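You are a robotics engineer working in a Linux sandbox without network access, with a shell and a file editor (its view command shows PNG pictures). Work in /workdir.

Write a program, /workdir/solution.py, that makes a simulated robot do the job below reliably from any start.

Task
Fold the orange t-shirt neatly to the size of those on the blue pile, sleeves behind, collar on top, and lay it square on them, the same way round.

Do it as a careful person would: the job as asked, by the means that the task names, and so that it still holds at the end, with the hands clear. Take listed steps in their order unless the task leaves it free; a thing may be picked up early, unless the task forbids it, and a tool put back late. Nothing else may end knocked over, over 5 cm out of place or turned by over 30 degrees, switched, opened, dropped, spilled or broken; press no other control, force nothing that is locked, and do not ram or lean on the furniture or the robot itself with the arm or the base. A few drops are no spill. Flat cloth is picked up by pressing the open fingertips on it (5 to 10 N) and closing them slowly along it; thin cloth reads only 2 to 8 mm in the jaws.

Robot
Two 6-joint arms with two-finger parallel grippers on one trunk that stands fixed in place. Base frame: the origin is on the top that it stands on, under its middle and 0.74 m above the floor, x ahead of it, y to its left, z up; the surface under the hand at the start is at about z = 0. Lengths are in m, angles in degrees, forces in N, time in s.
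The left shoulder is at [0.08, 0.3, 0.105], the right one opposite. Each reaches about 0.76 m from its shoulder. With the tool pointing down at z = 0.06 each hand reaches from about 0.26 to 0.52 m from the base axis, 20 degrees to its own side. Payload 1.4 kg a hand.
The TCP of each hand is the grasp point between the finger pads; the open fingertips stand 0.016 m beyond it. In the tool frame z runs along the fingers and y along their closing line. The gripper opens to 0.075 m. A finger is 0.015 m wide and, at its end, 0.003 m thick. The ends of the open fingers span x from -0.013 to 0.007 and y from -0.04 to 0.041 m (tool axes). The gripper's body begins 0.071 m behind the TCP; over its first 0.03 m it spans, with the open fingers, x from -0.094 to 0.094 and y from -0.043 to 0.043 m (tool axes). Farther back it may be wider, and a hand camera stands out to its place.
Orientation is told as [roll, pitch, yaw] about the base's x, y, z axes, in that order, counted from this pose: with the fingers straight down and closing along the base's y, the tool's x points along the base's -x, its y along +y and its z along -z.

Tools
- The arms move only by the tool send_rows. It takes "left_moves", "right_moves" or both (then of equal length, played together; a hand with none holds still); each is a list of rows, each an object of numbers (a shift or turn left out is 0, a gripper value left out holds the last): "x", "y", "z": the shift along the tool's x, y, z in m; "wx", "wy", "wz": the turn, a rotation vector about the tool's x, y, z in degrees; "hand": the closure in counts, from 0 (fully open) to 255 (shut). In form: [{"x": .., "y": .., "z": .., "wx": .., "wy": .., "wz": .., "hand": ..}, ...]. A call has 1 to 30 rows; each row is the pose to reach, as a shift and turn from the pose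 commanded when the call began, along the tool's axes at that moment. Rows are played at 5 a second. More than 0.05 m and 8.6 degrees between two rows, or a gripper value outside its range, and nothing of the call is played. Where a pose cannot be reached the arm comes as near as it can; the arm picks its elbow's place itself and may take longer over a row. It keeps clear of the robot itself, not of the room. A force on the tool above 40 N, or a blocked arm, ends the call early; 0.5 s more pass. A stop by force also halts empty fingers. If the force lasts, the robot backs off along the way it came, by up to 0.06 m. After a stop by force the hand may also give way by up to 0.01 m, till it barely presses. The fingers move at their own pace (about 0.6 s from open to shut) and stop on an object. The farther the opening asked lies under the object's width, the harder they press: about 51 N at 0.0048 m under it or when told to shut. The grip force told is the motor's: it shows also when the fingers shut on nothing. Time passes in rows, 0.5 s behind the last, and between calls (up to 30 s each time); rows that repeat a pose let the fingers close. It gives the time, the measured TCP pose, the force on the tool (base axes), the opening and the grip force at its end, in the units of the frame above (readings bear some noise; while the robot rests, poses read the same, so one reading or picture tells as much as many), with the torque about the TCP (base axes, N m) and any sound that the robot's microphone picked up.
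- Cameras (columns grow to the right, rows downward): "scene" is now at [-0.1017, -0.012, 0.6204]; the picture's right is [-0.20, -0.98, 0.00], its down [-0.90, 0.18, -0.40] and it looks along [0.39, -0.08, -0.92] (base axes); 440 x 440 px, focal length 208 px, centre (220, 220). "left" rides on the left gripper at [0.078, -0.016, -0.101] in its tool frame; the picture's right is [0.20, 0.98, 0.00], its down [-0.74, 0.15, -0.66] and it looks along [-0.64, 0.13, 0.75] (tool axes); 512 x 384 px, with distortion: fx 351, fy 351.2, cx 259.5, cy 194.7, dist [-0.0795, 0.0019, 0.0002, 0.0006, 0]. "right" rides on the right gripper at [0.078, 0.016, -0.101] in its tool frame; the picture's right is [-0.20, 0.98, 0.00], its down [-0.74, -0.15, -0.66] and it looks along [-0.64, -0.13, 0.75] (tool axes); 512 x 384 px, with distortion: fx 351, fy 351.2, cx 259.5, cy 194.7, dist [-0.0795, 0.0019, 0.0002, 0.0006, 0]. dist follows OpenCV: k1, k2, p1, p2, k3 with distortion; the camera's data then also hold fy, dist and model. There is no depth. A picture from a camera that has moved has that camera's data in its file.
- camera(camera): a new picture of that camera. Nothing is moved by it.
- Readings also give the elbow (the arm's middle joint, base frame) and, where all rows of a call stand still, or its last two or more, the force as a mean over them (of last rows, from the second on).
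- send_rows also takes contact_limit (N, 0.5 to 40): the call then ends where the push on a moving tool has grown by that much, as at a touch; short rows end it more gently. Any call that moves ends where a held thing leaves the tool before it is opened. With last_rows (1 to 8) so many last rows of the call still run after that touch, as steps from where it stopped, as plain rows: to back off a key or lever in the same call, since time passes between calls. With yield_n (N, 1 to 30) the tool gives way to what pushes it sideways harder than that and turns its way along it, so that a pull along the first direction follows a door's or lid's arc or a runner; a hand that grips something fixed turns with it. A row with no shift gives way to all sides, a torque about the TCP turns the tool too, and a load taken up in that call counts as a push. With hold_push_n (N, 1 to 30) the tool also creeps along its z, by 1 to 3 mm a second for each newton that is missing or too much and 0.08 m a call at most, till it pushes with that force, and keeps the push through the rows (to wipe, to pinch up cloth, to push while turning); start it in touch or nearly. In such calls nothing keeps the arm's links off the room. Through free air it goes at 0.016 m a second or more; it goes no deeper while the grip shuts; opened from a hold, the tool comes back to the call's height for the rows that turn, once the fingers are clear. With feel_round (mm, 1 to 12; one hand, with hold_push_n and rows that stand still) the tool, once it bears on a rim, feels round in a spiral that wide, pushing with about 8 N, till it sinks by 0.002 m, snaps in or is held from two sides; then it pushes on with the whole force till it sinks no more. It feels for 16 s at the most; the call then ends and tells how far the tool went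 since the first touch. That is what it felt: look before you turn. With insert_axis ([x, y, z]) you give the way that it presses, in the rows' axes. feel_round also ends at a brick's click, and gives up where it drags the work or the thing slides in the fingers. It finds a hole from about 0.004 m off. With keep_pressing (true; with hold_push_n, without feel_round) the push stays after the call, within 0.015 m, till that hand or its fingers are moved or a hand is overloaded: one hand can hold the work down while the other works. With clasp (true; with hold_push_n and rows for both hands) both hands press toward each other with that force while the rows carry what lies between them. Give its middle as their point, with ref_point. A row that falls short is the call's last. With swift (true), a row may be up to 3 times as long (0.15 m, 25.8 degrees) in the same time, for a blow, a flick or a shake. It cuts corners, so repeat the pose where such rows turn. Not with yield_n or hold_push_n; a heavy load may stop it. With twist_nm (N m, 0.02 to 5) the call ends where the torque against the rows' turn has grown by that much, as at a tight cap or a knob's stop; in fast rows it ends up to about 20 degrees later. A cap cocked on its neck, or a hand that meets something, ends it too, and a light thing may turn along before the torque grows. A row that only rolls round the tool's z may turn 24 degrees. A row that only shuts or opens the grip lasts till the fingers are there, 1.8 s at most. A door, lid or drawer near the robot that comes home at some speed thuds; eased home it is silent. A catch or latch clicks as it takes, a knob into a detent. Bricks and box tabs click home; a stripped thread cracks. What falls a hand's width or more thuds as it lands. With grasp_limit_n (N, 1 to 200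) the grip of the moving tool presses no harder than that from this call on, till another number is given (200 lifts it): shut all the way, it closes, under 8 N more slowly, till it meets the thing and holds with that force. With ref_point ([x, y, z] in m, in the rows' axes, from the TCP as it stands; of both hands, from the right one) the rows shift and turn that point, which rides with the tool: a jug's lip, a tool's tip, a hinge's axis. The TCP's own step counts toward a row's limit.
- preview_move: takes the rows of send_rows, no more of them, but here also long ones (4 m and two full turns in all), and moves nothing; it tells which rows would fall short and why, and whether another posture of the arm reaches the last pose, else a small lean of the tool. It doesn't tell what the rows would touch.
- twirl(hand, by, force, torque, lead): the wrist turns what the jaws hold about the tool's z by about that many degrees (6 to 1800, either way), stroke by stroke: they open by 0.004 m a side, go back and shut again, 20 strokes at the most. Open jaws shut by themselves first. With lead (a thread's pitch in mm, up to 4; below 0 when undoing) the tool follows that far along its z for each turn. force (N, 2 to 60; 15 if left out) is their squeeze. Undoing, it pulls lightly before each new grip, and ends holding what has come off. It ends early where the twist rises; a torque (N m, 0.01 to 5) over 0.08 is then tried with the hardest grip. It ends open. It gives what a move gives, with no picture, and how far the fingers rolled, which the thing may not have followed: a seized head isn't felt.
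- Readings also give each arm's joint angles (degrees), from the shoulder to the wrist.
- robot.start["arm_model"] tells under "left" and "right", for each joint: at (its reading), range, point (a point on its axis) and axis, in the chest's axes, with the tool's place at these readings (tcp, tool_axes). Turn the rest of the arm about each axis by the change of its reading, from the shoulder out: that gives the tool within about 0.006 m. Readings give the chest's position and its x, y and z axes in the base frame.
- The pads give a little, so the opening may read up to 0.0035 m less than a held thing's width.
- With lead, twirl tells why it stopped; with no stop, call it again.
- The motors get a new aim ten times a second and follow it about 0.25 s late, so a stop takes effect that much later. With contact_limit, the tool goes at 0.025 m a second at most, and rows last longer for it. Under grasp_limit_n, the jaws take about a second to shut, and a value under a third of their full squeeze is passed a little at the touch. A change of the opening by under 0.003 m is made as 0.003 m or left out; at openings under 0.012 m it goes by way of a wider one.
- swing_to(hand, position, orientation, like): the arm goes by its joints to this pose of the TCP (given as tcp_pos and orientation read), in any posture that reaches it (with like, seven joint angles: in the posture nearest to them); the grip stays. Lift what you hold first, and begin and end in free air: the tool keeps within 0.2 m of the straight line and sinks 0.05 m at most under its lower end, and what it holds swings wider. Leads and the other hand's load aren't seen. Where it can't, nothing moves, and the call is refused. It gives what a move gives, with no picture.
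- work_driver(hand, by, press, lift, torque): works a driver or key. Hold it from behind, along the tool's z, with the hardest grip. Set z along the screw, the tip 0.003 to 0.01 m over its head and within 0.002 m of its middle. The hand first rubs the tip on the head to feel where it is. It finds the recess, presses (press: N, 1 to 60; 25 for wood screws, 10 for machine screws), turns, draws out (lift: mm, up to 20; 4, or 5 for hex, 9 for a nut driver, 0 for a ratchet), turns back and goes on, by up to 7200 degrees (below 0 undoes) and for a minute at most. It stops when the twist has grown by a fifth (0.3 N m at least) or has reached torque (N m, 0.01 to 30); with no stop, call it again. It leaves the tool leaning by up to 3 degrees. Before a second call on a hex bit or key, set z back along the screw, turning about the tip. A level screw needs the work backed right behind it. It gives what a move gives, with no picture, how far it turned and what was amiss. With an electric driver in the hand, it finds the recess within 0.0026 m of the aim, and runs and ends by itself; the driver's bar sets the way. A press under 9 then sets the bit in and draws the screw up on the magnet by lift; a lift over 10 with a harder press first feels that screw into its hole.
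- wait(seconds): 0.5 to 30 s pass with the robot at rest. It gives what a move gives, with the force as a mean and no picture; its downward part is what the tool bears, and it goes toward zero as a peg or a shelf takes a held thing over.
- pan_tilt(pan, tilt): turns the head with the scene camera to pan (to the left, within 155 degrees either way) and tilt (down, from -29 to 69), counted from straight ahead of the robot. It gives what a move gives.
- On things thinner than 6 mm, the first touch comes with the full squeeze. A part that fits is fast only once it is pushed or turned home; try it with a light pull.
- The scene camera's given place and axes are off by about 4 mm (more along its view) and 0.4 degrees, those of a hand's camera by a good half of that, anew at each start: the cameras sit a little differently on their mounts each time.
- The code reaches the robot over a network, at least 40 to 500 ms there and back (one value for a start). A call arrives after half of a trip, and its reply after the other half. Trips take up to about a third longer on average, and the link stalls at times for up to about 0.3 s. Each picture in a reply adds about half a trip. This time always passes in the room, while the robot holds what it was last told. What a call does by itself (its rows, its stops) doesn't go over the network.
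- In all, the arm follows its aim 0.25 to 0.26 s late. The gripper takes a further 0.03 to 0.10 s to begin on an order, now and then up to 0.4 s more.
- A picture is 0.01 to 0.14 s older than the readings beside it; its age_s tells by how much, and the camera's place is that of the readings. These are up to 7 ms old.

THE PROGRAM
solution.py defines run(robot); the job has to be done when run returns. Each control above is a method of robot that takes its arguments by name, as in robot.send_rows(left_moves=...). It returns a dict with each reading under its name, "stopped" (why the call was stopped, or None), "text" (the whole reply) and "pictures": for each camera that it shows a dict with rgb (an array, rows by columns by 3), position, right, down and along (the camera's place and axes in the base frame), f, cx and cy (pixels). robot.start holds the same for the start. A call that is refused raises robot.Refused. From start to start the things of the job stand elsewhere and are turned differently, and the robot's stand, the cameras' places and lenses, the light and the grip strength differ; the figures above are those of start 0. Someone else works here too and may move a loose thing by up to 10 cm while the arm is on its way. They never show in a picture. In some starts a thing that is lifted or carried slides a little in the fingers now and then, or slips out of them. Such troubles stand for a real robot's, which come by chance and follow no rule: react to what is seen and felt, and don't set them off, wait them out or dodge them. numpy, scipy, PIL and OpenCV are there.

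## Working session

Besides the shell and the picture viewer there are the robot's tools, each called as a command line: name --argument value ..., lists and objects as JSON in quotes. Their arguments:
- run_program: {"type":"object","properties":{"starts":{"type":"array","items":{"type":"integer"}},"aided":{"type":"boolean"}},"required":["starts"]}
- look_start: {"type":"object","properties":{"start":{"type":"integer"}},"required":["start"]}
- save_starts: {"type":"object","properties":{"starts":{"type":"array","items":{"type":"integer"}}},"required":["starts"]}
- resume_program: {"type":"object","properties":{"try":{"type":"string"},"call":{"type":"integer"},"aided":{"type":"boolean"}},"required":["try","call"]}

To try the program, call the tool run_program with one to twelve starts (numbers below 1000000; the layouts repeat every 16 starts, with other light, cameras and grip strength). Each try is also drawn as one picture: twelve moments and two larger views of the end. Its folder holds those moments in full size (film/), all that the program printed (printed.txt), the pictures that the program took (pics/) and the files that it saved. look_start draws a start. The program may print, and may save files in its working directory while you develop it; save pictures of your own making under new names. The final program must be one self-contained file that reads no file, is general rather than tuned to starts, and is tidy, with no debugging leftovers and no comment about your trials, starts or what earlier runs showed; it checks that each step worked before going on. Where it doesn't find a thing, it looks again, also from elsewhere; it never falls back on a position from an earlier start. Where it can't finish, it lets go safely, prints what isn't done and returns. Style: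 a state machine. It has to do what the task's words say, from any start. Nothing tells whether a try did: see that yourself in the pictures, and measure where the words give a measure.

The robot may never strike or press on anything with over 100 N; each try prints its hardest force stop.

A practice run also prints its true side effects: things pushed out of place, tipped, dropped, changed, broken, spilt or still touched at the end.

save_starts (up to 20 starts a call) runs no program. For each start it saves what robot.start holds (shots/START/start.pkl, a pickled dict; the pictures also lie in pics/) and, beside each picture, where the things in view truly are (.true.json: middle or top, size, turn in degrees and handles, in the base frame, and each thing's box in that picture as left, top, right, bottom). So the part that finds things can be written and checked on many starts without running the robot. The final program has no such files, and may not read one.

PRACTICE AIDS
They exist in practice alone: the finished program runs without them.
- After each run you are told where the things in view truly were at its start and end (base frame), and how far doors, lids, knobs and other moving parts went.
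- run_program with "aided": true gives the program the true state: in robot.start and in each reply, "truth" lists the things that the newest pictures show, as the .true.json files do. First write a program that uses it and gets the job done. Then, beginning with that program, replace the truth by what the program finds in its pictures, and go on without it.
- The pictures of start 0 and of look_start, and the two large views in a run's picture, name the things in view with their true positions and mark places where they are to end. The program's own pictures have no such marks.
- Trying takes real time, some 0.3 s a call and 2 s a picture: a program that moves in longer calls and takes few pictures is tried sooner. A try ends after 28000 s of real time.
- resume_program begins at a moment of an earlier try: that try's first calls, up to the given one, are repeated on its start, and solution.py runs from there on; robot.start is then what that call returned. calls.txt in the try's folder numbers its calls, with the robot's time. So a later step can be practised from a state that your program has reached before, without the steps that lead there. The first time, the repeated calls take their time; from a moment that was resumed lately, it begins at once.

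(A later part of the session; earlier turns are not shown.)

```bash
cd /workdir; cat src/d_moves.py src/e_plan.py
```

```text
# ---------------------------------------------------------------- handling cloth

PRESS_Z = -0.004                            # aimed at this far under the top, the fingertips press with 5 to 10 N
PRESS_LAG = 0.011                           # and stay about this far above their aim
ROLL_LIMIT = np.radians(105)
DOWN = -np.pi / 2


def azimuth(side, xy):
    return heading(np.asarray(xy)[..., :2] - ARM_BASE[side])


def wrist_pose(side, tip, pitch, roll=0.0):
    return tip, wrist_frame(side, tip, np.array([pitch, 0.0, roll]))


PARKED = {side: wrist_pose(side, np.array([0.4, 0.31 * SIGN[side], 0.34]), np.radians(-22)) for side in SIDES}


def park(hands):
    """Both hands up and out of the scene camera's way."""
    low = {side: [(at(hands.tip(side)[:2], max(hands.tip(side)[2], 0.15)), None, FULL_OPENING)] for side in SIDES}
    if hands.adrift:
        hands.follow(low)
        for side in SIDES:
            hands.swing(side, *PARKED[side])
        hands.adrift = False
    elif any(np.linalg.norm(hands.tip(side) - PARKED[side][0]) > 0.002 for side in SIDES):
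        hands.follow({side: low[side] + [(*PARKED[side], None)] for side in SIDES}, step=0.12, swift=True)


class Grip:
    """A pinch at a spot. At a border one finger stays on the spot and the other sweeps in from outside."""

    def __init__(self, spot, inward, opening=0.048, slack=90, border=True):
        self.spot, self.inward, self.opening, self.slack, self.border = spot, unit(inward), opening, slack, border
        self.frame, self.floor = None, 0.0

    def tip(self, frame, opening, z):
        closing = frame[..., 1]
        return at(self.spot, self.floor + z) - closing * (closing[..., :2] @ self.inward)[..., None] * self.border * opening / 2

    def pose(self, opening, z):
        return self.tip(self.frame, opening, z), self.frame, opening

    def choices(self, table, side, goal, turn):
        """The frames that can make it, with their costs; afterwards the hand goes to goal and turns by turn."""
        twist, flip, tilt = (np.radians(values.ravel()) for values in np.meshgrid(
            np.linspace(-self.slack, self.slack, 2 * int(np.ceil(self.slack / 15)) + 1), (-90, 90), np.arange(-50, 51, 5)))
        lean = turned(-at(left_of(self.inward), 0), np.radians(4) * self.border)
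        frames = lean @ tool_frame(heading(self.inward) + twist + flip, tilt)
        tips = self.tip(frames, self.opening, 0.0)
        usable = table.usable(side, tips, frames) & table.usable(side, tips + [0, 0, 0.04], frames)
        roll = solve_arm(side, tips, frames)[0][:, 5]
        last_roll = roll - turn + azimuth(side, goal) - azimuth(side, self.spot)
        costs = 2 * tilt ** 2 + 0.3 * np.abs(tilt) + 0.6 * np.abs(twist) + 0.02 * roll ** 4
        costs += 0.5 * np.maximum(0, np.abs(last_roll) - ROLL_LIMIT)
        best = [k for k in costs.argsort() if usable[k]][:120]
        if not best:
            raise Trouble(f"the {side} hand cannot pinch at {self.spot.round(3)}")
        return frames[best], costs[best]


def choose_frames(hands, grips, goals, turn=0.0):
    """Gives each grip the frame that suits it, the two arms clear of each other."""
    options = {side: grips[side].choices(hands.table, side, goals[side], turn) if side in grips
               else (hands.aim[side][1][None], np.zeros(1)) for side in SIDES}
    balls = {side: arm_balls(side, grips[side].tip(frames, grips[side].opening, 0.02) if side in grips
                             else hands.tip(side)[None], frames) for side, (frames, _) in options.items()}
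    room = room_between(balls["left"][:, None], balls["right"])
    costs = options["left"][1][:, None] + options["right"][1] + 60 * np.maximum(0, 0.03 - room)
    best = np.unravel_index(costs.argmin(), costs.shape)
    if room[best] < 2 * ARM_ROOM:
        raise Trouble("the hands would be in each other's way")
    for side, k in zip(SIDES, best):
        if side in grips:
            grips[side].frame = options[side][0][k]


def pinch(hands, grips, patch):
    """Each hand looks at its spot, presses its open fingertips on it and closes them; an empty one tries again."""
    hands.follow({side: [grip.pose(grip.opening, z) for z in (0.12, 0.07)] for side, grip in grips.items()},
                 step=0.12, swift=True)
    waiting = dict(grips)
    for attempt in range(3):
        hands.follow({side: [grip.pose(grip.opening, 0.032)] for side, grip in waiting.items()})
        for side, grip in waiting.items():
            if attempt == 0:
                aim_by_sight(hands, side, grip, patch)
            else:
                grip.spot = grip.spot + 0.007 * grip.inward * grip.border
        press = dict.fromkeys(waiting, PRESS_Z - 0.003 * attempt)
        hands.follow({side: [grip.pose(grip.opening, z) for z in (0.03, 0.015, 0.005, press[side], press[side])]
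                      for side, grip in waiting.items()})
        hands.robot.note("touch", {s: (hands.lag(s).round(4).tolist(), hands.reading[s + "_ft_force"][2]) for s in waiting})  # DBG
        for side in waiting:
            press[side] -= np.clip(PRESS_LAG + 0.003 * attempt + hands.lag(side)[2], -0.004, 0.008)
        steps = int(max(grip.opening for grip in waiting.values()) / 0.0095) + 1
        hands.follow({side: [grip.pose(opening, press[side]) for opening in np.linspace(grip.opening, 0, steps + 1)[1:]]
                      + [grip.pose(0, z) for z in (press[side] + 0.0015, press[side] + 0.003, 0.006, 0.022)]
                      for side, grip in waiting.items()})
        hands.robot.note("held", {s: hands.width(s) for s in waiting})  # DBG
        waiting = {side: grip for side, grip in grips.items() if not hands.holds(side)}
        if not waiting:
            return
    raise Trouble("the fingers keep closing on nothing")


def aim_by_sight(hands, side, grip, patch):
    """Moves the grip to where this hand's own camera sees its spot."""
    picture = hands.picture(side)
    hidden = finger_pixels(picture, *hands.measured(side), hands.width(side))
    shift, fit = seen_shift(picture, hidden, is_orange, patch, grip.floor + CLOTH_TOP, grip.spot)
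    hands.robot.note("shift", side, shift, "fit %.2f" % fit, "lag", hands.lag(side).round(4))  # DBG
    if fit < 0.3:
        raise Trouble("the shirt is no longer where it was seen")
    grip.spot = grip.spot + shift + 0.5 * hands.lag(side)[:2]


def let_go(hands, sides, gap=0.028):
    paths = {}
    for side in sides:
        tip, fingers = hands.tip(side), hands.aim[side][1][:, 2]
        paths[side] = [(tip - back * fingers + [0, 0, up], None, opening) for back, up, opening in (
            (0, 0.002, gap), (0.008, 0.003, gap), (0.03, 0.005, gap), (0.04, 0.035, 0.06))]
    hands.follow(paths)


class Held:
    """Cloth in the hands. A station gives their middle, its height, the slant of their line from y, and the pitch."""

    def __init__(self, hands, sides):
        self.hands, self.sides = hands, sides
        tips = np.array([hands.tip(side)[:2] for side in sides])
        self.middle, self.span = tips.mean(0), np.linalg.norm(tips[0] - tips[-1])
        self.slant = heading(-left_of(tips[0] - tips[-1])) if len(sides) == 2 else 0.0
        self.rolls = {side: wrist_angles(side, *hands.aim[side])[2] - azimuth(side, hands.tip(side)) + self.slant
                      for side in sides}

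    def paths(self, stations):
        paths = {side: [] for side in self.sides}
        for middle, z, slant, pitch in stations:
            for side in self.sides:
                tip = at(middle + SIGN[side] * self.span / 2 * left_of(direction(slant)), z)
                roll = np.clip(self.rolls[side] + azimuth(side, tip) - slant, -ROLL_LIMIT, ROLL_LIMIT)
                paths[side].append((*wrist_pose(side, tip, np.radians(pitch), roll), None))
        return paths

    def go(self, stations, step=0.045, swift=False):
        self.hands.follow(self.paths(stations), step, swift)

    def whole(self):
        return all(self.hands.holds(side) for side in self.sides)

    def measured_span(self):
        return np.linalg.norm(self.hands.measured("left")[0] - self.hands.measured("right")[0])

    def pull_taut(self, station, step):
        """Widens the span till the arms lag behind it."""
        while len(self.sides) == 2 and self.whole() and self.span < 0.55:
            self.hands.robot.note("span %.3f lag %.4f" % (self.span, self.span - self.measured_span()))  # DBG
            if self.span - self.measured_span() > 0.011:
                self.span = self.measured_span() + 0.003
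                return
            self.span += step
            self.go([station])

    def hang(self, lay, depth, step):
        """Lifts the cloth free of the table, pulls it taut and shakes it out."""
        middle = np.array([0.4, np.clip(lay.middle[1], -0.08, 0.08)])
        station = (middle, depth + 0.045, 0.5 * lay.slant, -25)
        self.go([(self.middle, 0.12, self.slant, -80),
                 ((self.middle + middle) / 2, 0.75 * depth, (self.slant + station[2]) / 2, -45), station], 0.07, swift=True)
        self.pull_taut(station, step)
        self.go([(middle, depth + lift, *station[2:]) for lift in (-0.055, 0.045, -0.055, 0.045, 0.045)], 0.14, swift=True)

    def lay_down(self, lay, depth):
        """Touches the lower end down far out, draws the cloth flat toward the robot and lets go."""
        self.go([(lay.middle + out * direction(lay.slant), z, lay.slant, pitch) for out, z, pitch in (
            (depth - 0.02, depth + 0.02, -25), (depth - 0.04, depth - 0.03, -30), (0.072, 0.08, -80), (0.01, 0.02, -90),
            (0.0, 0.006, -95))])
        let_go(self.hands, self.sides)


# ---------------------------------------------------------------- where to take the shirt and where to lay it

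BARRED = 20.0
SHOULDER_HOLD, HEM_HOLD = np.array([0.12, 0.06]), np.array([0.14, 0.405])
HANDLES = np.array([SHOULDER_HOLD, SHOULDER_HOLD * [-1, 1], HEM_HOLD * [-1, 1], HEM_HOLD])
HOLDS = [(k, (k + step) % 4) for k in range(4) for step in (1, -1)]     # the left hand's handle, then the right one's
FOLD_HOLD = np.array([[0.112, 0.052], [0.112, 0.406]])                  # on the first fold's line: shoulder, hem
SLEEVE_END, HEM_CORNER = np.array([0.245, 0.113]), np.array([0.16, 0.413])
STRIP_SHOULDER = np.array([0.072, 0.053])
SHIRT_SPOTS = np.vstack([SHIRT_RIM[::4], SHIRT_MIDDLE + 0.55 * (SHIRT_RIM[::8] - SHIRT_MIDDLE)])
ROBOT_FEET = [Oblong((0.06, y), (0, 1), 0.21, 0.1) for y in (0.3, -0.3)] + [Oblong((0.01, 0), (0, 1), 0.1, 0.1)]


class Lay:
    """Where the hands end when they lay cloth down; it then lies beyond them, toward slant. May hold arrays."""

    def __init__(self, middle, slant):
        self.middle, self.slant = middle, slant

    def __getitem__(self, index):
        return Lay(self.middle[index], self.slant[index])

    def place(self, spots):
        """From (to the left along the hands' line, out from it) to the table."""
        out = direction(self.slant)[..., None, :]
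        return self.middle[..., None, :] + spots[:, :1] * left_of(out) + spots[:, 1:] * out

    def ends(self, span):
        return dict(zip(SIDES, self.place(np.array([[span / 2, 0], [-span / 2, 0]]))))


def as_held(hold, uv):
    """Points of the shirt in a lay's terms when it is held at these two points; and whether it then lies face up."""
    middle, line = hold.mean(0), unit(hold[0] - hold[1])
    sense = np.sign(left_of(line) @ (SHIRT_MIDDLE - middle))
    return (uv - middle) @ np.c_[line, sense * left_of(line)], sense > 0


def hanging_depth(hold):
    return as_held(hold, SHIRT_OUTLINE)[0][:, 1].max()


class Planner:
    """Knows what each place on the table costs, and the cheapest way from any hold on the shirt to its first fold."""

    def __init__(self, table):
        self.table = table
        x, y = np.moveaxis(MAP_XY, -1, 0)
        self.inside = np.minimum.reduce([table.far - x, table.edge["left"] - y, table.edge["right"] + y])
        self.clear = np.minimum.reduce([thing.distance(MAP_XY) for thing in ROBOT_FEET + [table.pile]])
        self.reach = {side: self._reach(side) for side in SIDES}
        awkward = BARRED * ((self.inside < 0.02) | (self.clear < 0.03)) + 10 * np.maximum(0, 0.06 - self.clear)
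        self.pinching = {side: self.reach[side] + awkward for side in SIDES}
        self.lying = 12 * np.clip(1 - self.clear / 0.025, 0, 1) + 4 * np.clip(-self.inside / 0.05 + 0.2, 0, 3)
        x, y, slant = np.meshgrid(np.arange(0.12, 0.42, 0.015), np.arange(-0.25, 0.26, 0.015),
                                  np.radians(np.arange(-56, 57, 7)))
        self.lays = Lay(np.c_[x.ravel(), y.ravel()], slant.ravel())
        self.collar_hand = "left" if table.pile.centre[1] > 0 else "right"
        self.first_side = SIGN[self.collar_hand]
        self.fold_hold = self.by_hand(FOLD_HOLD * [self.first_side, 1])
        self.fold_lay = self._fold_lay()
        self.to_go, self.best_lay = self._routes()

    def by_hand(self, shoulder_and_hem):
        """The two in the order left hand, right hand."""
        return shoulder_and_hem[::self.first_side]

    def _reach(self, side):
        """How far the tool has to lean to get down at each place, squared."""
        stride = 10
        angles = np.radians(np.stack(np.meshgrid((0, -90, 90), np.arange(-130, -39, 9), (-25, 0, 25),
                                                 indexing="ij"), -1)[..., [1, 2, 0]].reshape(3, -1, 3))
        spots = at(MAP_XY[stride // 2::stride, stride // 2::stride], 0.0)
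        near = np.linalg.norm(spots[..., :2] - ARM_BASE[side], axis=-1) < 0.7
        tips, angles = np.broadcast_arrays(spots[near][:, None, None], angles)
        frames = wrist_frame(side, tips, angles)
        lean = np.where(self.table.usable(side, tips, frames), np.arccos(-frames[..., 2, 2].clip(-1, 1)), 9).min(-1)
        costs = np.full(near.shape, BARRED)
        costs[near] = np.minimum(BARRED, 0.8 * (lean[:, 0] ** 2 + lean[:, 1:].min(-1) ** 2))
        return cv2.resize(costs, MAP_SHAPE[::-1])

    def pair_cost(self, left, right):
        slant = heading(-left_of(left - right))
        return (sample(self.pinching["left"], left) + sample(self.pinching["right"], right)
                + 0.2 * slant ** 2 + BARRED * (np.abs(slant) > np.radians(100)))

    def lay_costs(self, span, depth, spots):
        """For each lay: the hands' reach at both ends of their way, and the room that the cloth finds."""
        costs = sample(self.lying, self.lays.place(spots)).mean(-1) + 0.15 * self.lays.slant ** 2
        for side, sign in SIGN.items():
            end, top = np.moveaxis(self.lays.place(np.array([[sign * span / 2, 0], [sign * span / 2, depth - 0.02]])), 1, 0)
            stretch = np.hypot(np.linalg.norm(top - ARM_BASE[side], axis=-1) - SHOULDER[0], depth + 0.02 - SHOULDER[1])
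            costs += 0.7 * sample(self.pinching[side], end) + 30 * np.maximum(0, stretch - 0.69)
            costs += 30 * np.maximum(0, sign * top[:, 1] + 0.06 - self.table.room[side])
        return costs

    def _hold_costs(self, hold):
        spots = as_held(hold, SHIRT_SPOTS)[0]
        spots[:, 1] = np.abs(spots[:, 1])
        return self.lay_costs(np.linalg.norm(hold[0] - hold[1]), hanging_depth(hold), spots)

    def _placed(self, hold, uv):
        return np.moveaxis(self.lays.place(as_held(hold, uv)[0]), 1, 0)

    def loose_lay(self, span):
        """The lay for cloth of unknown shape, with its far corners on the table and in reach."""
        spots = np.array([[along * span, out] for along in np.linspace(-0.52, 0.52, 7) for out in (0, 0.1, 0.2, 0.3)])
        far = self.lays.place(spots[3::4])
        costs = np.minimum(*(sample(self.reach[side], far) for side in SIDES)).clip(0, 2).mean(-1)
        return self.lays[(self.lay_costs(span, 0.38, spots) + costs).argmin()]

    def _fold_lay(self):
        """The first fold's lay leaves the other side in reach, and the shoulders in reach of both hands."""
        hold, second = self.fold_hold, np.array([SLEEVE_END, HEM_CORNER]) * [-self.first_side, 1]
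        costs = self._hold_costs(hold)
        for side, spot in zip(SIDES, self._placed(hold, self.by_hand(second))):
            costs += sample(self.reach[side], spot) + 15 * np.maximum(0, 0.025 - sample(self.inside, spot))
            costs += 30 * np.maximum(0, 0.04 - sample(self.clear, spot))
        one, two = self._placed(hold, np.array([STRIP_SHOULDER, STRIP_SHOULDER * [-1, 1]]))
        costs += np.minimum(self.pair_cost(one, two), self.pair_cost(two, one))
        return self.lays[costs.argmin()]

    def _routes(self):
        """For each hold: the cost of getting from it to the first fold, and the lay that leads there."""
        own, onward, folding = [], [], []
        for hold in HOLDS:
            points = HANDLES[list(hold)]
            own.append(1 + self._hold_costs(points))
            handles = self._placed(points, HANDLES)
            onward.append([self.pair_cost(handles[left], handles[right]) for left, right in HOLDS])
            ready = as_held(points, points)[1] and (self.first_side < 0) not in hold
            folding.append(2 * self.pair_cost(*self._placed(points, self.fold_hold)) + (0 if ready else np.inf))
        to_go = np.full(len(HOLDS), np.inf)
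        for _ in range(4):
            totals = np.array(own) + np.minimum(folding, (np.array(onward) + to_go[:, None]).min(1))
            to_go = totals.min(1)
        return to_go, self.lays[totals.argmin(1)]
```

```bash
cd /workdir; cat dev/dbg.py dev/mk.sh dev/ld.py; ls dev; cat dev/exp28.py dev/exp29.py
```

```text
import os,time,pickle,warnings,traceback,json
warnings.simplefilter('ignore')
START=int(''.join(ch for ch in os.getcwd().split('start')[-1].split('_')[0] if ch.isdigit()) or 0) if 'start' in os.getcwd() else -1
class Spy:
    def __init__(s,r): s.r=r; s.start=r.start; s.n=0; s.log=open('log.txt','w'); s.truth=r.start.get('truth'); s.t0=time.time(); s.clock=0
    def note(s,*a): print('#%d t%.0f'%(s.n,s.clock),*a,file=s.log,flush=True)
    def __getattr__(s,name):
        def f(**k):
            s.n+=1
            try: r=getattr(s.r,name)(**k)
            except Exception as e:
                print(s.n,name,'REFUSED',e,file=s.log,flush=True); raise
            s.clock=r.get('clock',s.clock)
            if r.get('truth') is not None: s.truth=r['truth']
            msg=''
            if 'left_tcp_pos' in r:
                for h in ('left','right'):
                    if h+'_moves' in k or k.get('hand')==h: msg+=' %s %s F%s w%.4f g%.0f'%(h[0].upper(),r[h+'_tcp_pos'],r[h+'_ft_force'],r[h+'_gripper_width'],r[h+'_grip_force'])
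                if name=='send_rows': msg+=' n=%d'%len(k.get('left_moves') or k.get('right_moves'))
            if r.get('stopped'): msg+=' STOP '+str(r['stopped'])
            if name=='send_rows':
                extra=[l for l in r['text'].split('\n') if not l.startswith(('left_','right_','chest','clock','head pan','left joints allow','right joints allow'))]
                if extra: msg+=' | '+' | '.join(extra)
            if name=='camera':
                pickle.dump({'pic':r['pictures'][k['camera']],'truth':r.get('truth')},open('cam%03d.pkl'%s.n,'wb'))
                msg+=' '+k['camera']
                for t in r.get('truth') or []:
                    if 'orange' in t['name']: msg+=' oc %s neck %s open %s top %s'%(t.get('own_corners'),t.get('neck'),t.get('lies_open'),t.get('top_z'))
            print('  %d %s t%.1f w%.0f%s'%(s.n,name,s.clock,time.time()-s.t0,msg),file=s.log,flush=True)
            return r
        return f
    def tee(s):
        t=[x for x in s.truth or [] if 'orange' in x['name']]
        return t[0] if t else None
def save_top(spy,view,tag,pts=(),lines=(),truth=True):
    im=np.ascontiguousarray(view[...,::-1]).copy()
    t=spy.tee() if truth else None
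    if t and 'own_corners' in t:
        for p,c,l in zip(t['own_corners']+[t['neck']],[(0,255,0)]*2+[(255,255,0)]*2+[(255,0,255)],'01234'):
            cv2.circle(im,tuple(int(v) for v in to_cell(np.array(p[:2]))),3,c,-1)
    for p in pts: cv2.drawMarker(im,tuple(int(v) for v in to_cell(np.array(p[:2]))),(0,0,255),cv2.MARKER_CROSS,9,1)
    for l in lines: cv2.polylines(im,[to_cell(np.array(l)[:,:2]).round().astype(np.int32)],False,(255,255,255),1)
    cv2.imwrite('t%03d_%s.jpg'%(spy.n,tag),im[50:410,50:550],[cv2.IMWRITE_JPEG_QUALITY,92])
#!/bin/bash
cd /workdir; cat src/*.py dev/dbg.py "$@" > solution.py; python3 -c "import ast;ast.parse(open('solution.py').read())"; date
import pickle,glob,json,sys,time
for f in sorted(glob.glob('/workdir/src/*.py')): exec(compile(open(f).read(),f,'exec'))
def shot(k):
    s=pickle.load(open(f'/workdir/shots/{k}/start.pkl','rb'))
    t=json.load(open(glob.glob(f'/workdir/shots/{k}/**/*scene*.true.json',recursive=True)[0]))
    return s,(t if isinstance(t,list) else t.get('things',t))
def grid(ims,cols,out='/tmp/a.png'):
    ims=list(ims); ims+=[ims[0]*0]*(-len(ims)%cols)
    cv2.imwrite(out,np.vstack([np.hstack(ims[i:i+cols]) for i in range(0,len(ims),cols)]))
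def label(im,t,y=12):
    cv2.putText(im,t,(2,y),0,0.42,(0,0,0),3); cv2.putText(im,t,(2,y),0,0.42,(0,255,255),1)
def poly(im,P,c=(255,255,255),closed=True): cv2.polylines(im,[(to_cell(np.array(P)[:,:2])*8).round().astype(np.int32)],closed,c,1,cv2.LINE_AA,3)
__pycache__
a_arm_old.txt
calib.py
common.py
common_old.txt
crop.py
dbg.py
exp1.py
exp10.py
exp11.py
exp12.py
exp13.py
exp14.py
exp15.py
exp16.py
exp17.py
exp18.py
exp19.py
exp2.py
exp20.py
exp21.py
exp22.py
exp23.py
exp24.py
exp25.py
exp26.py
exp27.py
exp28.py
exp29.py
exp3.py
exp30.py
exp31.py
exp32.py
exp4.py
exp5.py
exp6.py
exp7.py
exp8.py
exp9.py
fake.py
feas.py
feas2.py
fitcol.py
fitcol2.py
fitcol3.py
kin.py
last.sh
lasts.py
layouts.py
ld.py
lib0.py
mk.sh
mont.py
reachmap.py
sheet.py
show.py
t_fit.py
t_kin.py
t_pile.py
t_plan.py
t_ref.py
top.py
tr.py
v_pile.py
zoom.py
def run(robot):
    robot,H=resync(robot,pile=(0.398,0.166,112))
    try:
        v=look(H,0.006); pile=H.table.pile
        c,a,L,W=rect_of(v,A([1,0.])) if 'fk' not in os.getcwd() else (A([0.274,-0.115]),direction(-0.1),0.422,0.19)
        l=left_of(a); robot.note(c,a,L,W)
        top=c+a*L/2; sg={'left':1,'right':-1}; off=W/2-0.022
        P={s:top-a*0.053+l*sg[s]*off for s in SIDES}
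        inw={s:-rot2(np.radians(20)*sg[s])@a for s in SIDES}
        F=choose2(H,{s:(P[s]-inw[s]*0.02,inw[s]) for s in SIDES},slack=10,lean=np.radians(4))
        real=pinch6(H,{s:(P[s],inw[s],F[s]) for s in SIDES},orange_patch(v),0.005,op=0.046,z=-0.004,cams=True)
        e=-pile.axis; O=pile.point(pile.length/2,0)
        def go(pts,**k): H.follow({s:[(at(m+left_of(d)*sg[s]*(off+0.004)+(real[s]-P[s])*0.5,z),turned([0,0,1],heading(d)-heading(a)-np.radians(tw)*sg[s])@F[s],None) for m,d,z,tw in pts] for s in SIDES},**k)
        m=top-a*0.053
        go([(m,a,0.06,0),(m-a*0.05,a,0.17,5),(A([0.29,-0.1]),a,0.31,10)],step=0.035)
        robot.camera(camera='scene')
        go([(A([0.255,0.0]),direction(0.2),0.31,15),(O-e*0.03+left_of(e)*0.015,e,0.31,20)],step=0.03)
        robot.camera(camera='scene')
        go([(O+e*0.1,e,0.31,20),(O+e*0.17,e,0.305,20)],step=0.03)
        robot.camera(camera='scene')
        go([(O+e*0.235,e,0.30,20)],step=0.03)
        robot.camera(camera='scene')
    except Exception as e:
        robot.note('EXC',traceback.format_exc()); print('EXC',e)
def run(robot):
    robot,H=resync(robot,here=True,pile=(0.398,0.166,112))
    try:
        pile=H.table.pile; e=-pile.axis; O=pile.point(pile.length/2,0); l=left_of(e); sg={'left':1,'right':-1}; off=0.078
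        F={s:H.aim[s][1] for s in SIDES}
        def go(pts,fr=None,**k): H.follow({s:[(at(O+e*q+l*(t+sg[s]*off),z),None if fr is None else fr[s],None) for q,t,z in pts] for s in SIDES},**k)
        go([(0.25,-0.06,0.305),(0.27,-0.06,0.305),(0.275,-0.0,0.30)],step=0.03)
        robot.camera(camera='scene')
        G=choose2(H,{s:(O+e*0.04+l*sg[s]*off,rot2(-np.radians(10)*sg[s])@e) for s in SIDES},slack=10,z=0.05,keep=True)
        go([(0.24,0,0.26),(0.17,0,0.205)],G,step=0.03)
        robot.camera(camera='scene')
        go([(0.07,0,0.11),(0.04,0,0.062)],G,step=0.03)
        for s in SIDES: robot.camera(camera=s)
        H.follow({s:[(H.tip(s)+at(-e*q,z),None,o) for q,z,o in ((0,0,0.),(0,0,0.025),(0,0,0.025),(0.012,0.002,0.025),(0.025,0.012,0.025),(0.035,0.05,0.025),(0.035,0.08,0.025))] for s in SIDES})
        park(H); look(H); peek(H,'right',A([0.39,0.16,0.05]),dist=0.3,elev=35); park(H); peek(H,'left',A([0.39,0.16,0.05]),dist=0.33,elev=50)
    except Exception as e:
        robot.note('EXC',traceback.format_exc()); print('EXC',e)
```

```bash
cd /workdir; cat dev/common.py | head -150; cat dev/fake.py; cat dev/exp12.py dev/exp13.py | head -120; ls runs | tail -30
```

```text
A=np.array
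PARK={s:(at([0.30,ARM_BASE[s][1]*1.1],0.22),tool_frame(0.,np.radians(25))) for s in SIDES}
def park(H):
    H.follow({s:[(*PARK[s],None)] for s in SIDES},step=0.1,swift=True)
def look(H,h=0.008):
    pic=H.robot.camera(camera='scene')['pictures']['scene']; return top_view(pic,h)
def descr(F): return 'yaw%.0f tilt%.0f lean%.0f'%(np.degrees(heading(F[:2,1])-np.pi/2),np.degrees(np.arcsin(-F[2,0])),np.degrees(np.arcsin(F[2,1])))
def resync(robot,here=False,pile=(0.587,0.073,165)):
    robot=Spy(robot)
    robot.start=robot.wait(seconds=0.5)
    T=Table(); T.pile=Oblong(pile[:2],direction(np.radians(pile[2]+90)),0.229,0.189)
    H=Hands(robot,T)
    for s in SIDES:
        if here: H.swing(s,*H.measured(s)); H.opening[s]=0. if robot.start[s+'_grip_force']>3 else H.width(s)
        else: H.swing(s,*PARK[s])
    return robot,H
def peek(H,side,target,dist=0.2,elev=35):
    "move that hand so that its camera looks at the target, take a picture"
    cam=A([0.078,0.016*(1 if side=='right' else -1),-0.101]); along=A([-0.64,0.13*(-1 if side=='right' else 1),0.75])
    az=heading(target[:2]-ARM_BASE[side]); best=None
    for yaw in az+np.radians([0,-15,15,-30,30,-45,45]):
        F=tool_frame(yaw,np.radians(50-elev)); al=F@along
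        tip=target-al*dist-F@cam+F[:,2]*0.016
        tip=tip+[0,0,max(0,0.08-tip[2])]
        if H.table.usable(side,tip,F): break
    H.follow({side:[(tip,F,0.075)]},step=0.08,swift=True)
    H.robot.camera(camera=side)
def let_go(H,sides,gap=0.02):
    P={s:H.aim[s] for s in sides}
    H.follow({s:[(Q+[0,0,0.002],G,gap),(Q-G[:,2]*0.01+[0,0,0.002],G,gap),(Q-G[:,2]*0.035,G,gap),(Q-G[:,2]*0.05+[0,0,0.03],G,gap)] for s,(Q,G) in P.items()})
def rail(H,Y,frames,pts,**k):
    "both hands along the same x,z track; pts: (x,z,pitch)"
    H.follow({s:[(A([x,Y[s],z])+frames[s][1],turned([0,-1,0],np.radians(p))@frames[s][0],None) for x,z,p in pts] for s in SIDES},**k)
def grasp_options(H,side,xy,close,slack=20,lean=0.,z=0.0):
    "close: unit vector (inward for an edge); lean>0 puts the outer finger lower"
    dev,flip,tilt=(g.ravel() for g in np.meshgrid(np.radians(np.arange(-slack,slack+1,10)),(-1,1),np.radians(np.arange(-40,51,5)),indexing='ij'))
    F=turned(-at(left_of(close),0),lean)@tool_frame(heading(close)+dev+flip*np.pi/2,tilt)
    ok=H.table.usable(side,at(xy,z),F)&H.table.usable(side,at(xy,z+0.04),F)
    j=solve_arm(side,at(xy,z),F)[0]
    cost=2*tilt**2+np.abs(tilt)*0.3+np.abs(dev)+0.03*j[:,5]**4
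    return F[ok],cost[ok]
def choose2(H,T,slack=20,lean=0.,z=0.,keep=False):
    "T: side->(xy,close); a hand not in T stays"
    O={s:grasp_options(H,s,*T[s],slack,lean,z) if s in T else (H.aim[s][1][None],np.zeros(1)) for s in SIDES}
    if keep:
        for s in T: k=O[s][0][:,:,1]@H.aim[s][1][:,1]>0; O[s]=(O[s][0][k],O[s][1][k])
    if not len(O['left'][1])*len(O['right'][1]): raise Trouble('no grasp')
    B={s:arm_balls(s,np.tile(at(T[s][0],z+0.02) if s in T else H.tip(s),(len(O[s][0]),1)),O[s][0]) for s in SIDES}
    room=room_between(B['left'][:,None],B['right'][None])
    c=O['left'][1][:,None]+O['right'][1]+60*np.maximum(0,0.022-room); i,j=np.unravel_index(c.argmin(),c.shape)
    R={'left':O['left'][0][i],'right':O['right'][0][j]}; H.robot.note('choose',{s:descr(R[s]) for s in T},'room %.3f'%room[i,j])
    return {s:R[s] for s in T}
def pinch4(H,G,op=0.04,z=-0.008,cams=False):
    "G: side->(held point, inward dir or None, frame); with inward the inner finger stays where it lands"
    def P(s,o): p,n,F=G[s]; return p if n is None else p-n*o/2
    def Z(s,o): return abs(G[s][2][2,1])*o/2
    H.follow({s:[(at(P(s,op),z+0.08),G[s][2],op)] for s in G},step=0.1,swift=True)
    H.follow({s:[(at(P(s,op),zz+Z(s,op)),G[s][2],None) for zz in (z+0.04,z+0.012,z,z)] for s in G})
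    H.robot.note('touch',{s:(H.measured(s)[0].round(4).tolist(),H.reading[s+'_ft_force'][2]) for s in G})
    if cams:
        for s in G: H.robot.camera(camera=s)
    os_=[o for o in np.arange(op-0.009,0.004,-0.009)]+[0.]
    H.follow({s:[(at(P(s,o),z+Z(s,o)+0.002*(1-o/op)),None,o) for o in os_]+[(at(P(s,0.),z+dz),None,0.) for dz in (0.0035,0.005,0.01,0.02)] for s in G})
    if cams:
        for s in G: H.robot.camera(camera=s)
    H.robot.note('held',{s:H.width(s) for s in G})
def rot2(a): return A([[np.cos(a),-np.sin(a)],[np.sin(a),np.cos(a)]])
def slide_plan(H,C,centre,goal,turn,n=7):
    "C: side->contact; returns side->(tips,frames)"
    ts=np.linspace(0,1,n); O={}
    for s,c in C.items():
        tips=A([at(centre+(goal-centre)*t+rot2(turn*t)@(c-centre),0.) for t in ts])
        yaw,t0,t1=(g.ravel() for g in np.meshgrid(np.radians(np.arange(-180,180,15)),np.radians(np.arange(-30,41,10)),np.radians(np.arange(-30,41,10)),indexing='ij'))
        F=tool_frame((yaw[:,None]+turn*ts).ravel(),(t0[:,None]+(t1-t0)[:,None]*ts).ravel()).reshape(-1,n,3,3)
        T=np.broadcast_to(tips,F.shape[:2]+(3,))
        ok=H.table.usable(s,T,F).all(1)&H.table.usable(s,T[:,[0,-1]]+[0,0,0.07],F[:,[0,-1]]).all(1)
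        cost=np.abs(t0)+np.abs(t1); i=np.flatnonzero(ok); i=i[cost[i].argsort()[:60]]
        if not len(i): raise Trouble('no slide '+s)
        O[s]=(T[i],F[i],cost[i])
    if len(C)==1: s=list(C)[0]; return {s:(O[s][0][0],O[s][1][0])}
    room=room_between(arm_balls('left',*O['left'][:2])[:,None],arm_balls('right',*O['right'][:2])[None]).min(-1)
    c=O['left'][2][:,None]+O['right'][2]+60*np.maximum(0,0.022-room); i,j=np.unravel_index(c.argmin(),c.shape)
    H.robot.note('slide room',room[i,j],[descr(f) for f in O['left'][1][i][[0,-1]]],[descr(f) for f in O['right'][1][j][[0,-1]]])
    return {'left':(O['left'][0][i],O['left'][1][i]),'right':(O['right'][0][j],O['right'][1][j])}
def slide(H,C,centre,goal,turn,z=-0.002,op=0.075):
    P=slide_plan(H,C,centre,goal,turn)
    H.follow({s:[(T[0]+[0,0,0.07],F[0],op)] for s,(T,F) in P.items()},step=0.1,swift=True)
    H.follow({s:[(T[0]+[0,0,zz],F[0],op) for zz in (0.025,z,z)] for s,(T,F) in P.items()})
    H.robot.note('press',{s:(H.measured(s)[0].round(4).tolist(),H.reading[s+'_ft_force'][2]) for s in P})
    H.follow({s:[(t+[0,0,z],f,op) for t,f in zip(T[1:],F[1:])]+[(T[-1]+[0,0,zz],F[-1],op) for zz in (z,0.02,0.07)] for s,(T,F) in P.items()},step=0.03)
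def rect_of(view,towards):
    m=orange_patch(view); P=MAP_XY[m].astype(np.float32); (cx,cy),(w,h),ang=cv2.minAreaRect(P)
    a=max([direction(np.radians(ang)+k*np.pi/2) for k in range(4)],key=lambda d:d@towards); l=left_of(a)
    return A([cx,cy]),a,np.ptp(P@a),np.ptp(P@l)
def pinch5(H,G,op=0.05,z=-0.005,cams=False):
    "G: side->(inner finger xy, inward dir, frame); the inner finger stays where it lands"
    def P(s,o,zz): p,n,F=G[s]; y=F[:,1]*np.sign(F[:2,1]@n); return at(p,zz)-y*o/2
    H.follow({s:[(P(s,op,z+0.09),G[s][2],op)] for s in G},step=0.1,swift=True)
    H.follow({s:[(P(s,op,zz),G[s][2],None) for zz in (z+0.05,z+0.022,z+0.01,z,z)] for s in G})
    H.robot.note('touch',{s:(H.measured(s)[0].round(4).tolist(),H.reading[s+'_ft_force'][2]) for s in G})
    if cams:
        for s in G: H.robot.camera(camera=s)
    os_=[o for o in np.arange(op-0.009,0.004,-0.009)]+[0.]
    H.follow({s:[(P(s,o,z),None,o) for o in os_]+[(P(s,0.,z+dz),None,0.) for dz in (0.0015,0.003,0.01,0.025)] for s in G})
    if cams:
        for s in G: H.robot.camera(camera=s)
    H.robot.note('held',{s:H.width(s) for s in G})
def hand_shift(H,s,col,patch,h,spot):
    pic=H.robot.camera(camera=s)['pictures'][s]
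    return seen_shift(pic,finger_pixels(pic,*H.measured(s),H.width(s)),col,patch,h,spot)
def pinch6(H,G,patch,h,op=0.05,z=-0.005,cams=False):
    "G: side->(inner finger xy, inward dir, frame); returns corrected spots"
    G=dict(G)
    def P(s,o,zz): p,n,F=G[s]; y=F[:,1]*np.sign(F[:2,1]@n); return at(p,zz)-y*o/2
    H.follow({s:[(P(s,op,0.09),G[s][2],op)] for s in G},step=0.1,swift=True)
    H.follow({s:[(P(s,op,2*h+0.022),G[s][2],op)] for s in G})
    for s in G:
        d=hand_shift(H,s,is_orange,patch,h,G[s][0]); lag=(H.tip(s)-H.measured(s)[0])
        H.robot.note('shift',s,d,'lag',lag.round(4)); G[s]=(G[s][0]+d+0.5*lag[:2],*G[s][1:])
    H.follow({s:[(P(s,op,zz),G[s][2],None) for zz in (2*h+0.02,z+0.019,z+0.009,z,z)] for s in G})
    H.robot.note('touch',{s:((H.measured(s)[0]-H.tip(s)).round(4).tolist(),H.reading[s+'_ft_force'][2]) for s in G})
    if cams:
        for s in G: H.robot.note('shift2',s,hand_shift(H,s,is_orange,patch,h,G[s][0]))
    os_=[o for o in np.arange(op-0.009,0.004,-0.009)]+[0.]
    H.follow({s:[(P(s,o,z),None,o) for o in os_]+[(P(s,0.,z+dz),None,0.) for dz in (0.0015,0.003,0.01,0.025)] for s in G})
    if cams:
        for s in G: H.robot.camera(camera=s)
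    H.robot.note('held',{s:H.width(s) for s in G})
    return {s:G[s][0] for s in G}
# dry run of solution.py against a robot that only follows rows and replays one picture
import sys,os,pickle,numpy as np,runpy
from scipy.spatial.transform import Rotation as Rot
class Fake:
    class Refused(Exception): pass
    def __init__(s,st,pics=None):
        s.start=pickle.load(open(f'/workdir/shots/{st}/start.pkl','rb')); s.r={k:v for k,v in s.start.items() if k!='pictures'}; s.r['text']=''; s.pics=pics
    def pan_tilt(s,**k): return dict(s.r)
    def wait(s,**k): return dict(s.r)
    def swing_to(s,hand,position,orientation): s.r[hand+'_tcp_pos']=position; s.r[hand+'_orientation']=orientation; return dict(s.r)
    def camera(s,camera):
        if s.pics and camera=='scene':
            d=pickle.load(open(s.pics.pop(0) if len(s.pics)>1 else s.pics[0],'rb')); return {'pictures':{camera:d['pic']},'truth':d['truth'],'stopped':None}
        return {'pictures':{camera:s.start['pictures'][camera]},'stopped':None}
    def send_rows(s,swift=False,**k):
        R0=np.diag([-1.,1,-1]); sc=3 if swift else 1
        for h in ('left','right'):
            rows=k.get(h+'_moves')
            if not rows: continue
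            assert len(rows)<=30
            lp=np.zeros(3); lr=Rot.identity()
            for r in rows:
                p=np.array([r[a] for a in 'xyz']); w=Rot.from_rotvec([r['w'+a] for a in 'xyz'],degrees=True)
                assert np.linalg.norm(p-lp)<=0.05*sc and np.degrees((w*lr.inv()).magnitude())<=8.6*sc,(p-lp,np.degrees((w*lr.inv()).magnitude()))
                lp,lr=p,w
            R=Rot.from_euler('xyz',s.r[h+'_orientation'],degrees=True).as_matrix()@R0
            s.r[h+'_tcp_pos']=list((np.array(s.r[h+'_tcp_pos'])+R@lp).round(5)); s.r[h+'_orientation']=list(Rot.from_matrix(R@lr.as_matrix()@R0).as_euler('xyz',degrees=True))
            s.r[h+'_tcp_pos']=[float(v) for v in s.r[h+'_tcp_pos']]
            s.r[h+'_gripper_width']=max(0.003,0.075*(1-rows[-1]['hand']/255)); s.r[h+'_grip_force']=50; n=len(rows)
        s.r['clock']+=0.2*n+0.7
        return dict(s.r)
if __name__=='__main__':
    for st in sys.argv[1:]:
        os.makedirs(f'/tmp/fk_start{st}',exist_ok=True); os.chdir(f'/tmp/fk_start{st}')
        f=Fake(int(st)); runpy.run_path('/workdir/solution.py')['run'](f); print(st,'clock',round(f.r['clock']))
def run(robot):
    robot,H=resync(robot)
    try:
        pile=H.table.pile; v=look(H,0.015)
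        c,a,L,W=rect_of(v,pile.axis) if 'fk' not in os.getcwd() else (A([0.32,-0.13]),direction(4.4),0.21,0.195)
        robot.note(c,np.degrees(heading(a)),L,W)
        P=Oblong(c,a,L,W); corner=P.point(-L/2,W/2); d=unit(corner-c)
        held=corner-d*0.04
        peek(H,"right",A([0.52,-0.02,0.03]),dist=0.42,elev=30)
        F=choose2(H,{'left':(held+d*0.02,-d)},slack=10,lean=np.radians(4))['left']
        pinch4(H,{'left':(held,-d,F)},op=0.05,z=-0.006,cams=True)
        goal=pile.point(-pile.length/2+0.008,pile.width/2)-d*0.03
        G=tool_frame(np.radians(-30),np.radians(38))
        H.follow({'left':[(at(held+d*0.02,0.05),F,None),(at(held+d*0.06,0.085),F,None)]},step=0.03)
        robot.camera(camera='right')
        H.follow({'left':[(at((held+goal)/2+d*0.02,0.085),F,None)]},step=0.03)
        robot.camera(camera='right')
        H.follow({'left':[(at(goal-d*0.02,0.078),G,None),(at(goal,0.062),G,None)]},step=0.03)
        robot.camera(camera='right');robot.camera(camera='left')
        let_go(H,['left'],0.025)
        park(H); look(H); peek(H,'right',A([0.58,0.07,0.05]),dist=0.33,elev=40)
    except Exception as e:
        robot.note('EXC',traceback.format_exc()); print('EXC',e)
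def run(robot):
    robot,H=resync(robot)
    try:
        pile=H.table.pile; v=look(H,0.015)
        c,a,L,W=rect_of(v,pile.axis) if 'fk' not in os.getcwd() else (A([0.32,-0.13]),direction(4.4),0.21,0.195)
        robot.note(c,np.degrees(heading(a)),L,W)
        P=Oblong(c,a,L,W); corner=P.point(-L/2,W/2); d=unit(corner-c)
        held=corner-d*0.042
        peek(H,"right",A([0.52,-0.02,0.03]),dist=0.42,elev=30)
        F=choose2(H,{'left':(held+d*0.02,-d)},slack=10,lean=np.radians(20))['left']
        pinch4(H,{'left':(held,-d,F)},op=0.055,z=-0.008,cams=True)
        goal=pile.point(-pile.length/2+0.008,pile.width/2)-d*0.03
        G=tool_frame(np.radians(-30),np.radians(38))
        T=pile.point(pile.length/2,-pile.width/2); e=unit(goal-T); D=np.linalg.norm(goal-T); robot.note('D',D)
        def go(pts): H.follow({'left':[(at(T+e*s,z),f,None) for s,z,f in pts]},step=0.03)
        H.follow({'left':[(at(held+d*0.02,0.12),F,None)]},step=0.03)
        go([(0.02,0.24,F),(0.06,0.27,F)])
        robot.camera(camera='right');robot.camera(camera='scene')
        go([(0.11,0.26,F),(0.19,0.18,G)])
        robot.camera(camera='right')
        go([(D-0.015,0.10,G),(D,0.06,G)])
        robot.camera(camera='right');robot.camera(camera='left')
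        let_go(H,['left'],0.025)
        park(H); look(H); peek(H,'right',A([0.58,0.07,0.05]),dist=0.33,elev=40)
    except Exception as e:
        robot.note('EXC',traceback.format_exc()); print('EXC',e)
044_start11
045_start11
046_start11
047_start11
048_start11
049_start11
050_start11
051_start11
052_start11
053_start11
054_start11
055_start11
056_start11
057_start11
058_start0
058_start1
058_start2
058_start3
058_start4
058_start5
058_start6
058_start7
059_start11
060_start11
061_start11
062_start11
063_start11
064_start11
065_start11
066_start11
```

```bash
cd /workdir; for r in 024_start11 026_start11; do echo == $r; ls runs/$r; done; grep -l "def run" dev/exp*.py | tr '\n' ' '; cat dev/t_plan.py; cat dev/sheet.py dev/show.py dev/last.sh
```

```text
== 024_start11
calls.txt
cam008.pkl
film
film.png
log.txt
pics
printed.txt
solution.py
== 026_start11
calls.txt
cam006.pkl
cam007.pkl
cam009.pkl
cam010.pkl
cam012.pkl
cam013.pkl
cam016.pkl
film
film.png
log.txt
pics
printed.txt
solution.py
dev/exp1.py dev/exp10.py dev/exp11.py dev/exp12.py dev/exp13.py dev/exp14.py dev/exp15.py dev/exp16.py dev/exp17.py dev/exp18.py dev/exp19.py dev/exp2.py dev/exp20.py dev/exp21.py dev/exp22.py dev/exp23.py dev/exp24.py dev/exp25.py dev/exp26.py dev/exp27.py dev/exp28.py dev/exp29.py dev/exp3.py dev/exp30.py dev/exp31.py dev/exp32.py dev/exp4.py dev/exp5.py dev/exp6.py dev/exp7.py dev/exp8.py dev/exp9.py exec(open('/workdir/dev/ld.py').read())
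def table_of(k):
    s,t=shot(k); pic=s['pictures']['scene']; T=Table(); measure_table(T,pic); T.pile=find_pile(pic,0.042); return T,pic
if __name__=='__main__':
  ims=[]
  for k in map(int,sys.argv[1:]):
    T,pic=table_of(k); t0=time.time(); P=Planner(T)
    f=lambda l:'(%.2f,%.2f,%.0f)'%(*l.middle,np.degrees(l.slant))
    print(k,'%.1fs'%(time.time()-t0),'edge',[round(v,2) for v in (T.far,*T.edge.values(),*T.room.values())],'fold',f(P.fold_lay),'loose',f(P.loose_lay(0.3)),f(P.loose_lay(0.48)),P.to_go.round(1))
    im=top_view(pic,0.01)[...,::-1].copy()
    poly(im,P.fold_lay.place(as_held(P.fold_hold,SHIRT_OUTLINE)[0]),(0,0,255))
    h=P.to_go.argmin(); poly(im,P.best_lay[h].place(as_held(HANDLES[list(HOLDS[h])],SHIRT_OUTLINE)[0]),(0,255,0))
    poly(im,P.loose_lay(0.48).place(np.array([[.24,0],[-.24,0],[-.24,.3],[.24,.3]])),(255,0,0))
    for s,c in zip(SIDES,((255,255,0),(255,0,255))):
        cv2.drawContours(im,cv2.findContours((P.pinching[s]<0.6).astype('u1'),cv2.RETR_LIST,1)[0],-1,c,1)
    label(im,str(k),50); ims.append(cv2.resize(im[30:420],None,fx=0.73,fy=0.73,interpolation=cv2.INTER_AREA))
  grid(ims,4)
import sys,glob,cv2,numpy as np,re
# sheet.py RUN pattern width starts... : one row per start
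run,pat,w=sys.argv[1],sys.argv[2],int(sys.argv[3]); starts=sys.argv[4:] or sorted((d.split('start')[-1] for d in glob.glob(f'/workdir/runs/{run}_*')),key=int)
cols=1760//w; cells=[]
for s in starts:
    fs=[f for f in sorted(glob.glob(f'/workdir/runs/{run}_*start{s}/t*.jpg')) if re.search(pat,f.split('/')[-1])]
    row=[]
    for f in fs:
        im=cv2.imread(f); h=int(w*0.72); k=min(w/im.shape[1],h/im.shape[0]); im=cv2.resize(im,None,fx=k,fy=k,interpolation=cv2.INTER_AREA if k<1 else cv2.INTER_CUBIC)[:h,:w]
        c=np.zeros((h,w,3),np.uint8); c[:im.shape[0],:im.shape[1]]=im
        t=f's{s} '+f.split('/')[-1][1:-4]; cv2.putText(c,t,(2,12),0,0.45,(0,0,0),3); cv2.putText(c,t,(2,12),0,0.45,(0,255,255),1); row.append(c)
    cells.append(row)
n=max(map(len,cells)); blank=np.zeros((int(w*0.72),w,3),np.uint8)
if n<=cols//2 or n==1:
    flat=[c for r in cells for c in r+[blank]*(n-len(r))]; cols=cols//n*n
else:
    cols=min(cols,n); flat=[c for r in cells for c in r+[blank]*(-len(r)%cols)]
flat+=[blank]*(-len(flat)%cols)
cv2.imwrite('/tmp/a.png',np.vstack([np.hstack(flat[i:i+cols]) for i in range(0,len(flat),cols)]))
# show.py RUN_DIR items: cam numbers; 'zN' gives a top zoom
import sys,pickle
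sys.path.insert(0,'/workdir/dev')
from zoom import *
import glob
d=glob.glob('/workdir/runs/'+sys.argv[1]+'*')[0] if not sys.argv[1].startswith('/') else sys.argv[1]
ims=[]; H=int(sys.argv[2])
for a in sys.argv[3:]:
    if a[0]=='z': im=zoom(f'{d}/cam{int(a[1:]):03d}.pkl',X=(0.07,0.62),Y=(-0.45,0.42))
    else:
        p=pickle.load(open(f'{d}/cam{int(a):03d}.pkl','rb'))['pic']; im=p['rgb'][...,::-1]
        if 'dist' in p: im=im[::-1,::-1]
    k=H/im.shape[0]; im=cv2.resize(im,None,fx=k,fy=k,interpolation=cv2.INTER_AREA if k<1 else cv2.INTER_CUBIC); cv2.putText(im,a,(3,14),0,0.5,(0,255,255),1); ims.append(im)
rows=[[]]
for im in ims:
    if sum(i.shape[1] for i in rows[-1])+im.shape[1]>1800: rows.append([])
    rows[-1].append(im)
rows=[np.hstack(r) for r in rows]; w=max(r.shape[1] for r in rows)
cv2.imwrite('/tmp/a.png',np.vstack([np.pad(r,((0,0),(0,w-r.shape[1]),(0,0))) for r in rows]))
#!/bin/bash
# last.sh height items... : log digest and pictures of the newest run ('all' = every picture)
cd /workdir; d=$(ls -d runs/* | tail -1); echo $d $(tail -n 1 $d/calls.txt | cut -c1-30)
grep -E "^#|STOP|REFUSED|\| [a-z]|Trouble" $d/log.txt | sed 's/F\[[^]]*\]//g' | cut -c1-260
grep -E "g[1-9]" $d/log.txt | sed -E 's/^ *([0-9]+) .* t[0-9.]+ w[0-9]+/\1/; s/F?\[[^]]*\]//g; s/ +/ /g' | tr '\n' ';' | cut -c1-700; echo
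h=$1; shift; f=$(ls $d/cam*.pkl | sed 's/.*cam0*\([0-9]*\).pkl/\1/'); items=""
for n in $f; do if grep -q "^  $((n-1)) send_rows.*L \[0.29.*R \[0.29" $d/log.txt; then items="$items z$n"; else items="$items $n"; fi; done
rm -f /tmp/a.png; python3 dev/show.py $(pwd)/$d $h ${@:-$items}
```

```bash
cd /workdir; for r in 024_start11 025_start11 026_start11; do echo == $r; sed -n '/^def run(robot)/,$p' runs/$r/solution.py; done
```

```text
== 024_start11
def run(robot):
    robot,H=resync_here(robot)
    try:
        Y={'left':0.265,'right':-0.1}
        fr={s:(turned([0,-1,0],np.radians(-60))@H.aim[s][1],A([0,0,0.03 if s=='right' else 0])) for s in SIDES}
        rail(H,Y,fr,[(0.42,0.41,60)])
        rail(H,Y,fr,[(0.54,0.37,65),(0.52,0.33,60),(0.28,0.08,10),(0.215,0.02,0),(0.205,0.005,-10)])
        let_go(H,SIDES,0.02)
        park(H); look(H)
    except Exception as e:
        robot.note('EXC',traceback.format_exc()); print('EXC',e)
== 025_start11
def run(robot):
    robot,H=resync(robot)
    try:
        F={'left':tool_frame(-np.pi/2,0.),'right':tool_frame(np.pi/2,0.)}
        pinch4(H,{'left':(A([0.373,0.265]),None,F['left']),'right':(A([0.385,-0.103]),None,F['right'])},cams=True)
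        Y={'left':0.186,'right':-0.186}; fr={s:(F[s],A([0,0,0])) for s in SIDES}
        H.follow({s:[(at(H.tip(s),0.1),None,None)] for s in SIDES})
        rail(H,Y,fr,[(0.42,0.39,60)])
        rail(H,Y,fr,[(0.42,z,60) for z in (0.29,0.39,0.29,0.39,0.39)],step=0.14,swift=True)
        robot.camera(camera='scene')
        rail(H,Y,fr,[(0.5,0.35,65),(0.48,0.31,60),(0.24,0.08,10),(0.18,0.02,0),(0.17,0.005,-10)])
        let_go(H,SIDES,0.02)
        park(H); look(H)
    except Exception as e:
        robot.note('EXC',traceback.format_exc()); print('EXC',e)
== 026_start11
def run(robot):
    robot,H=resync(robot)
    try:
        n=A([-1.,0]); xf=0.342
        F={'left':tool_frame(-np.pi/2,0.),'right':tool_frame(np.pi/2,0.)}
        E={'left':A([0.466,0.097]),'right':A([0.41,-0.19])}
        G={s:(E[s]+n*0.024,n,F[s]) for s in SIDES}
        pinch4(H,G,op=0.036,cams=True)
        path={}
        for s in SIDES:
            p=H.tip(s)[:2]; r=p[0]-xf-0.004; pe={'left':0,'right':30}[s]
            path[s]=[(A([p[0]-r*(1-np.cos(a)),p[1],0.012+0.8*r*np.sin(a)]),turned([0,-1,0],np.radians(pe)*a/np.pi)@F[s],None) for a in np.radians([30,60,90,120,150,180])]
        H.follow(path,step=0.03)
        for s in SIDES: robot.camera(camera=s)
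        let_go(H,SIDES,0.02)
        park(H); look(H)
    except Exception as e:
        robot.note('EXC',traceback.format_exc()); print('EXC',e)
```

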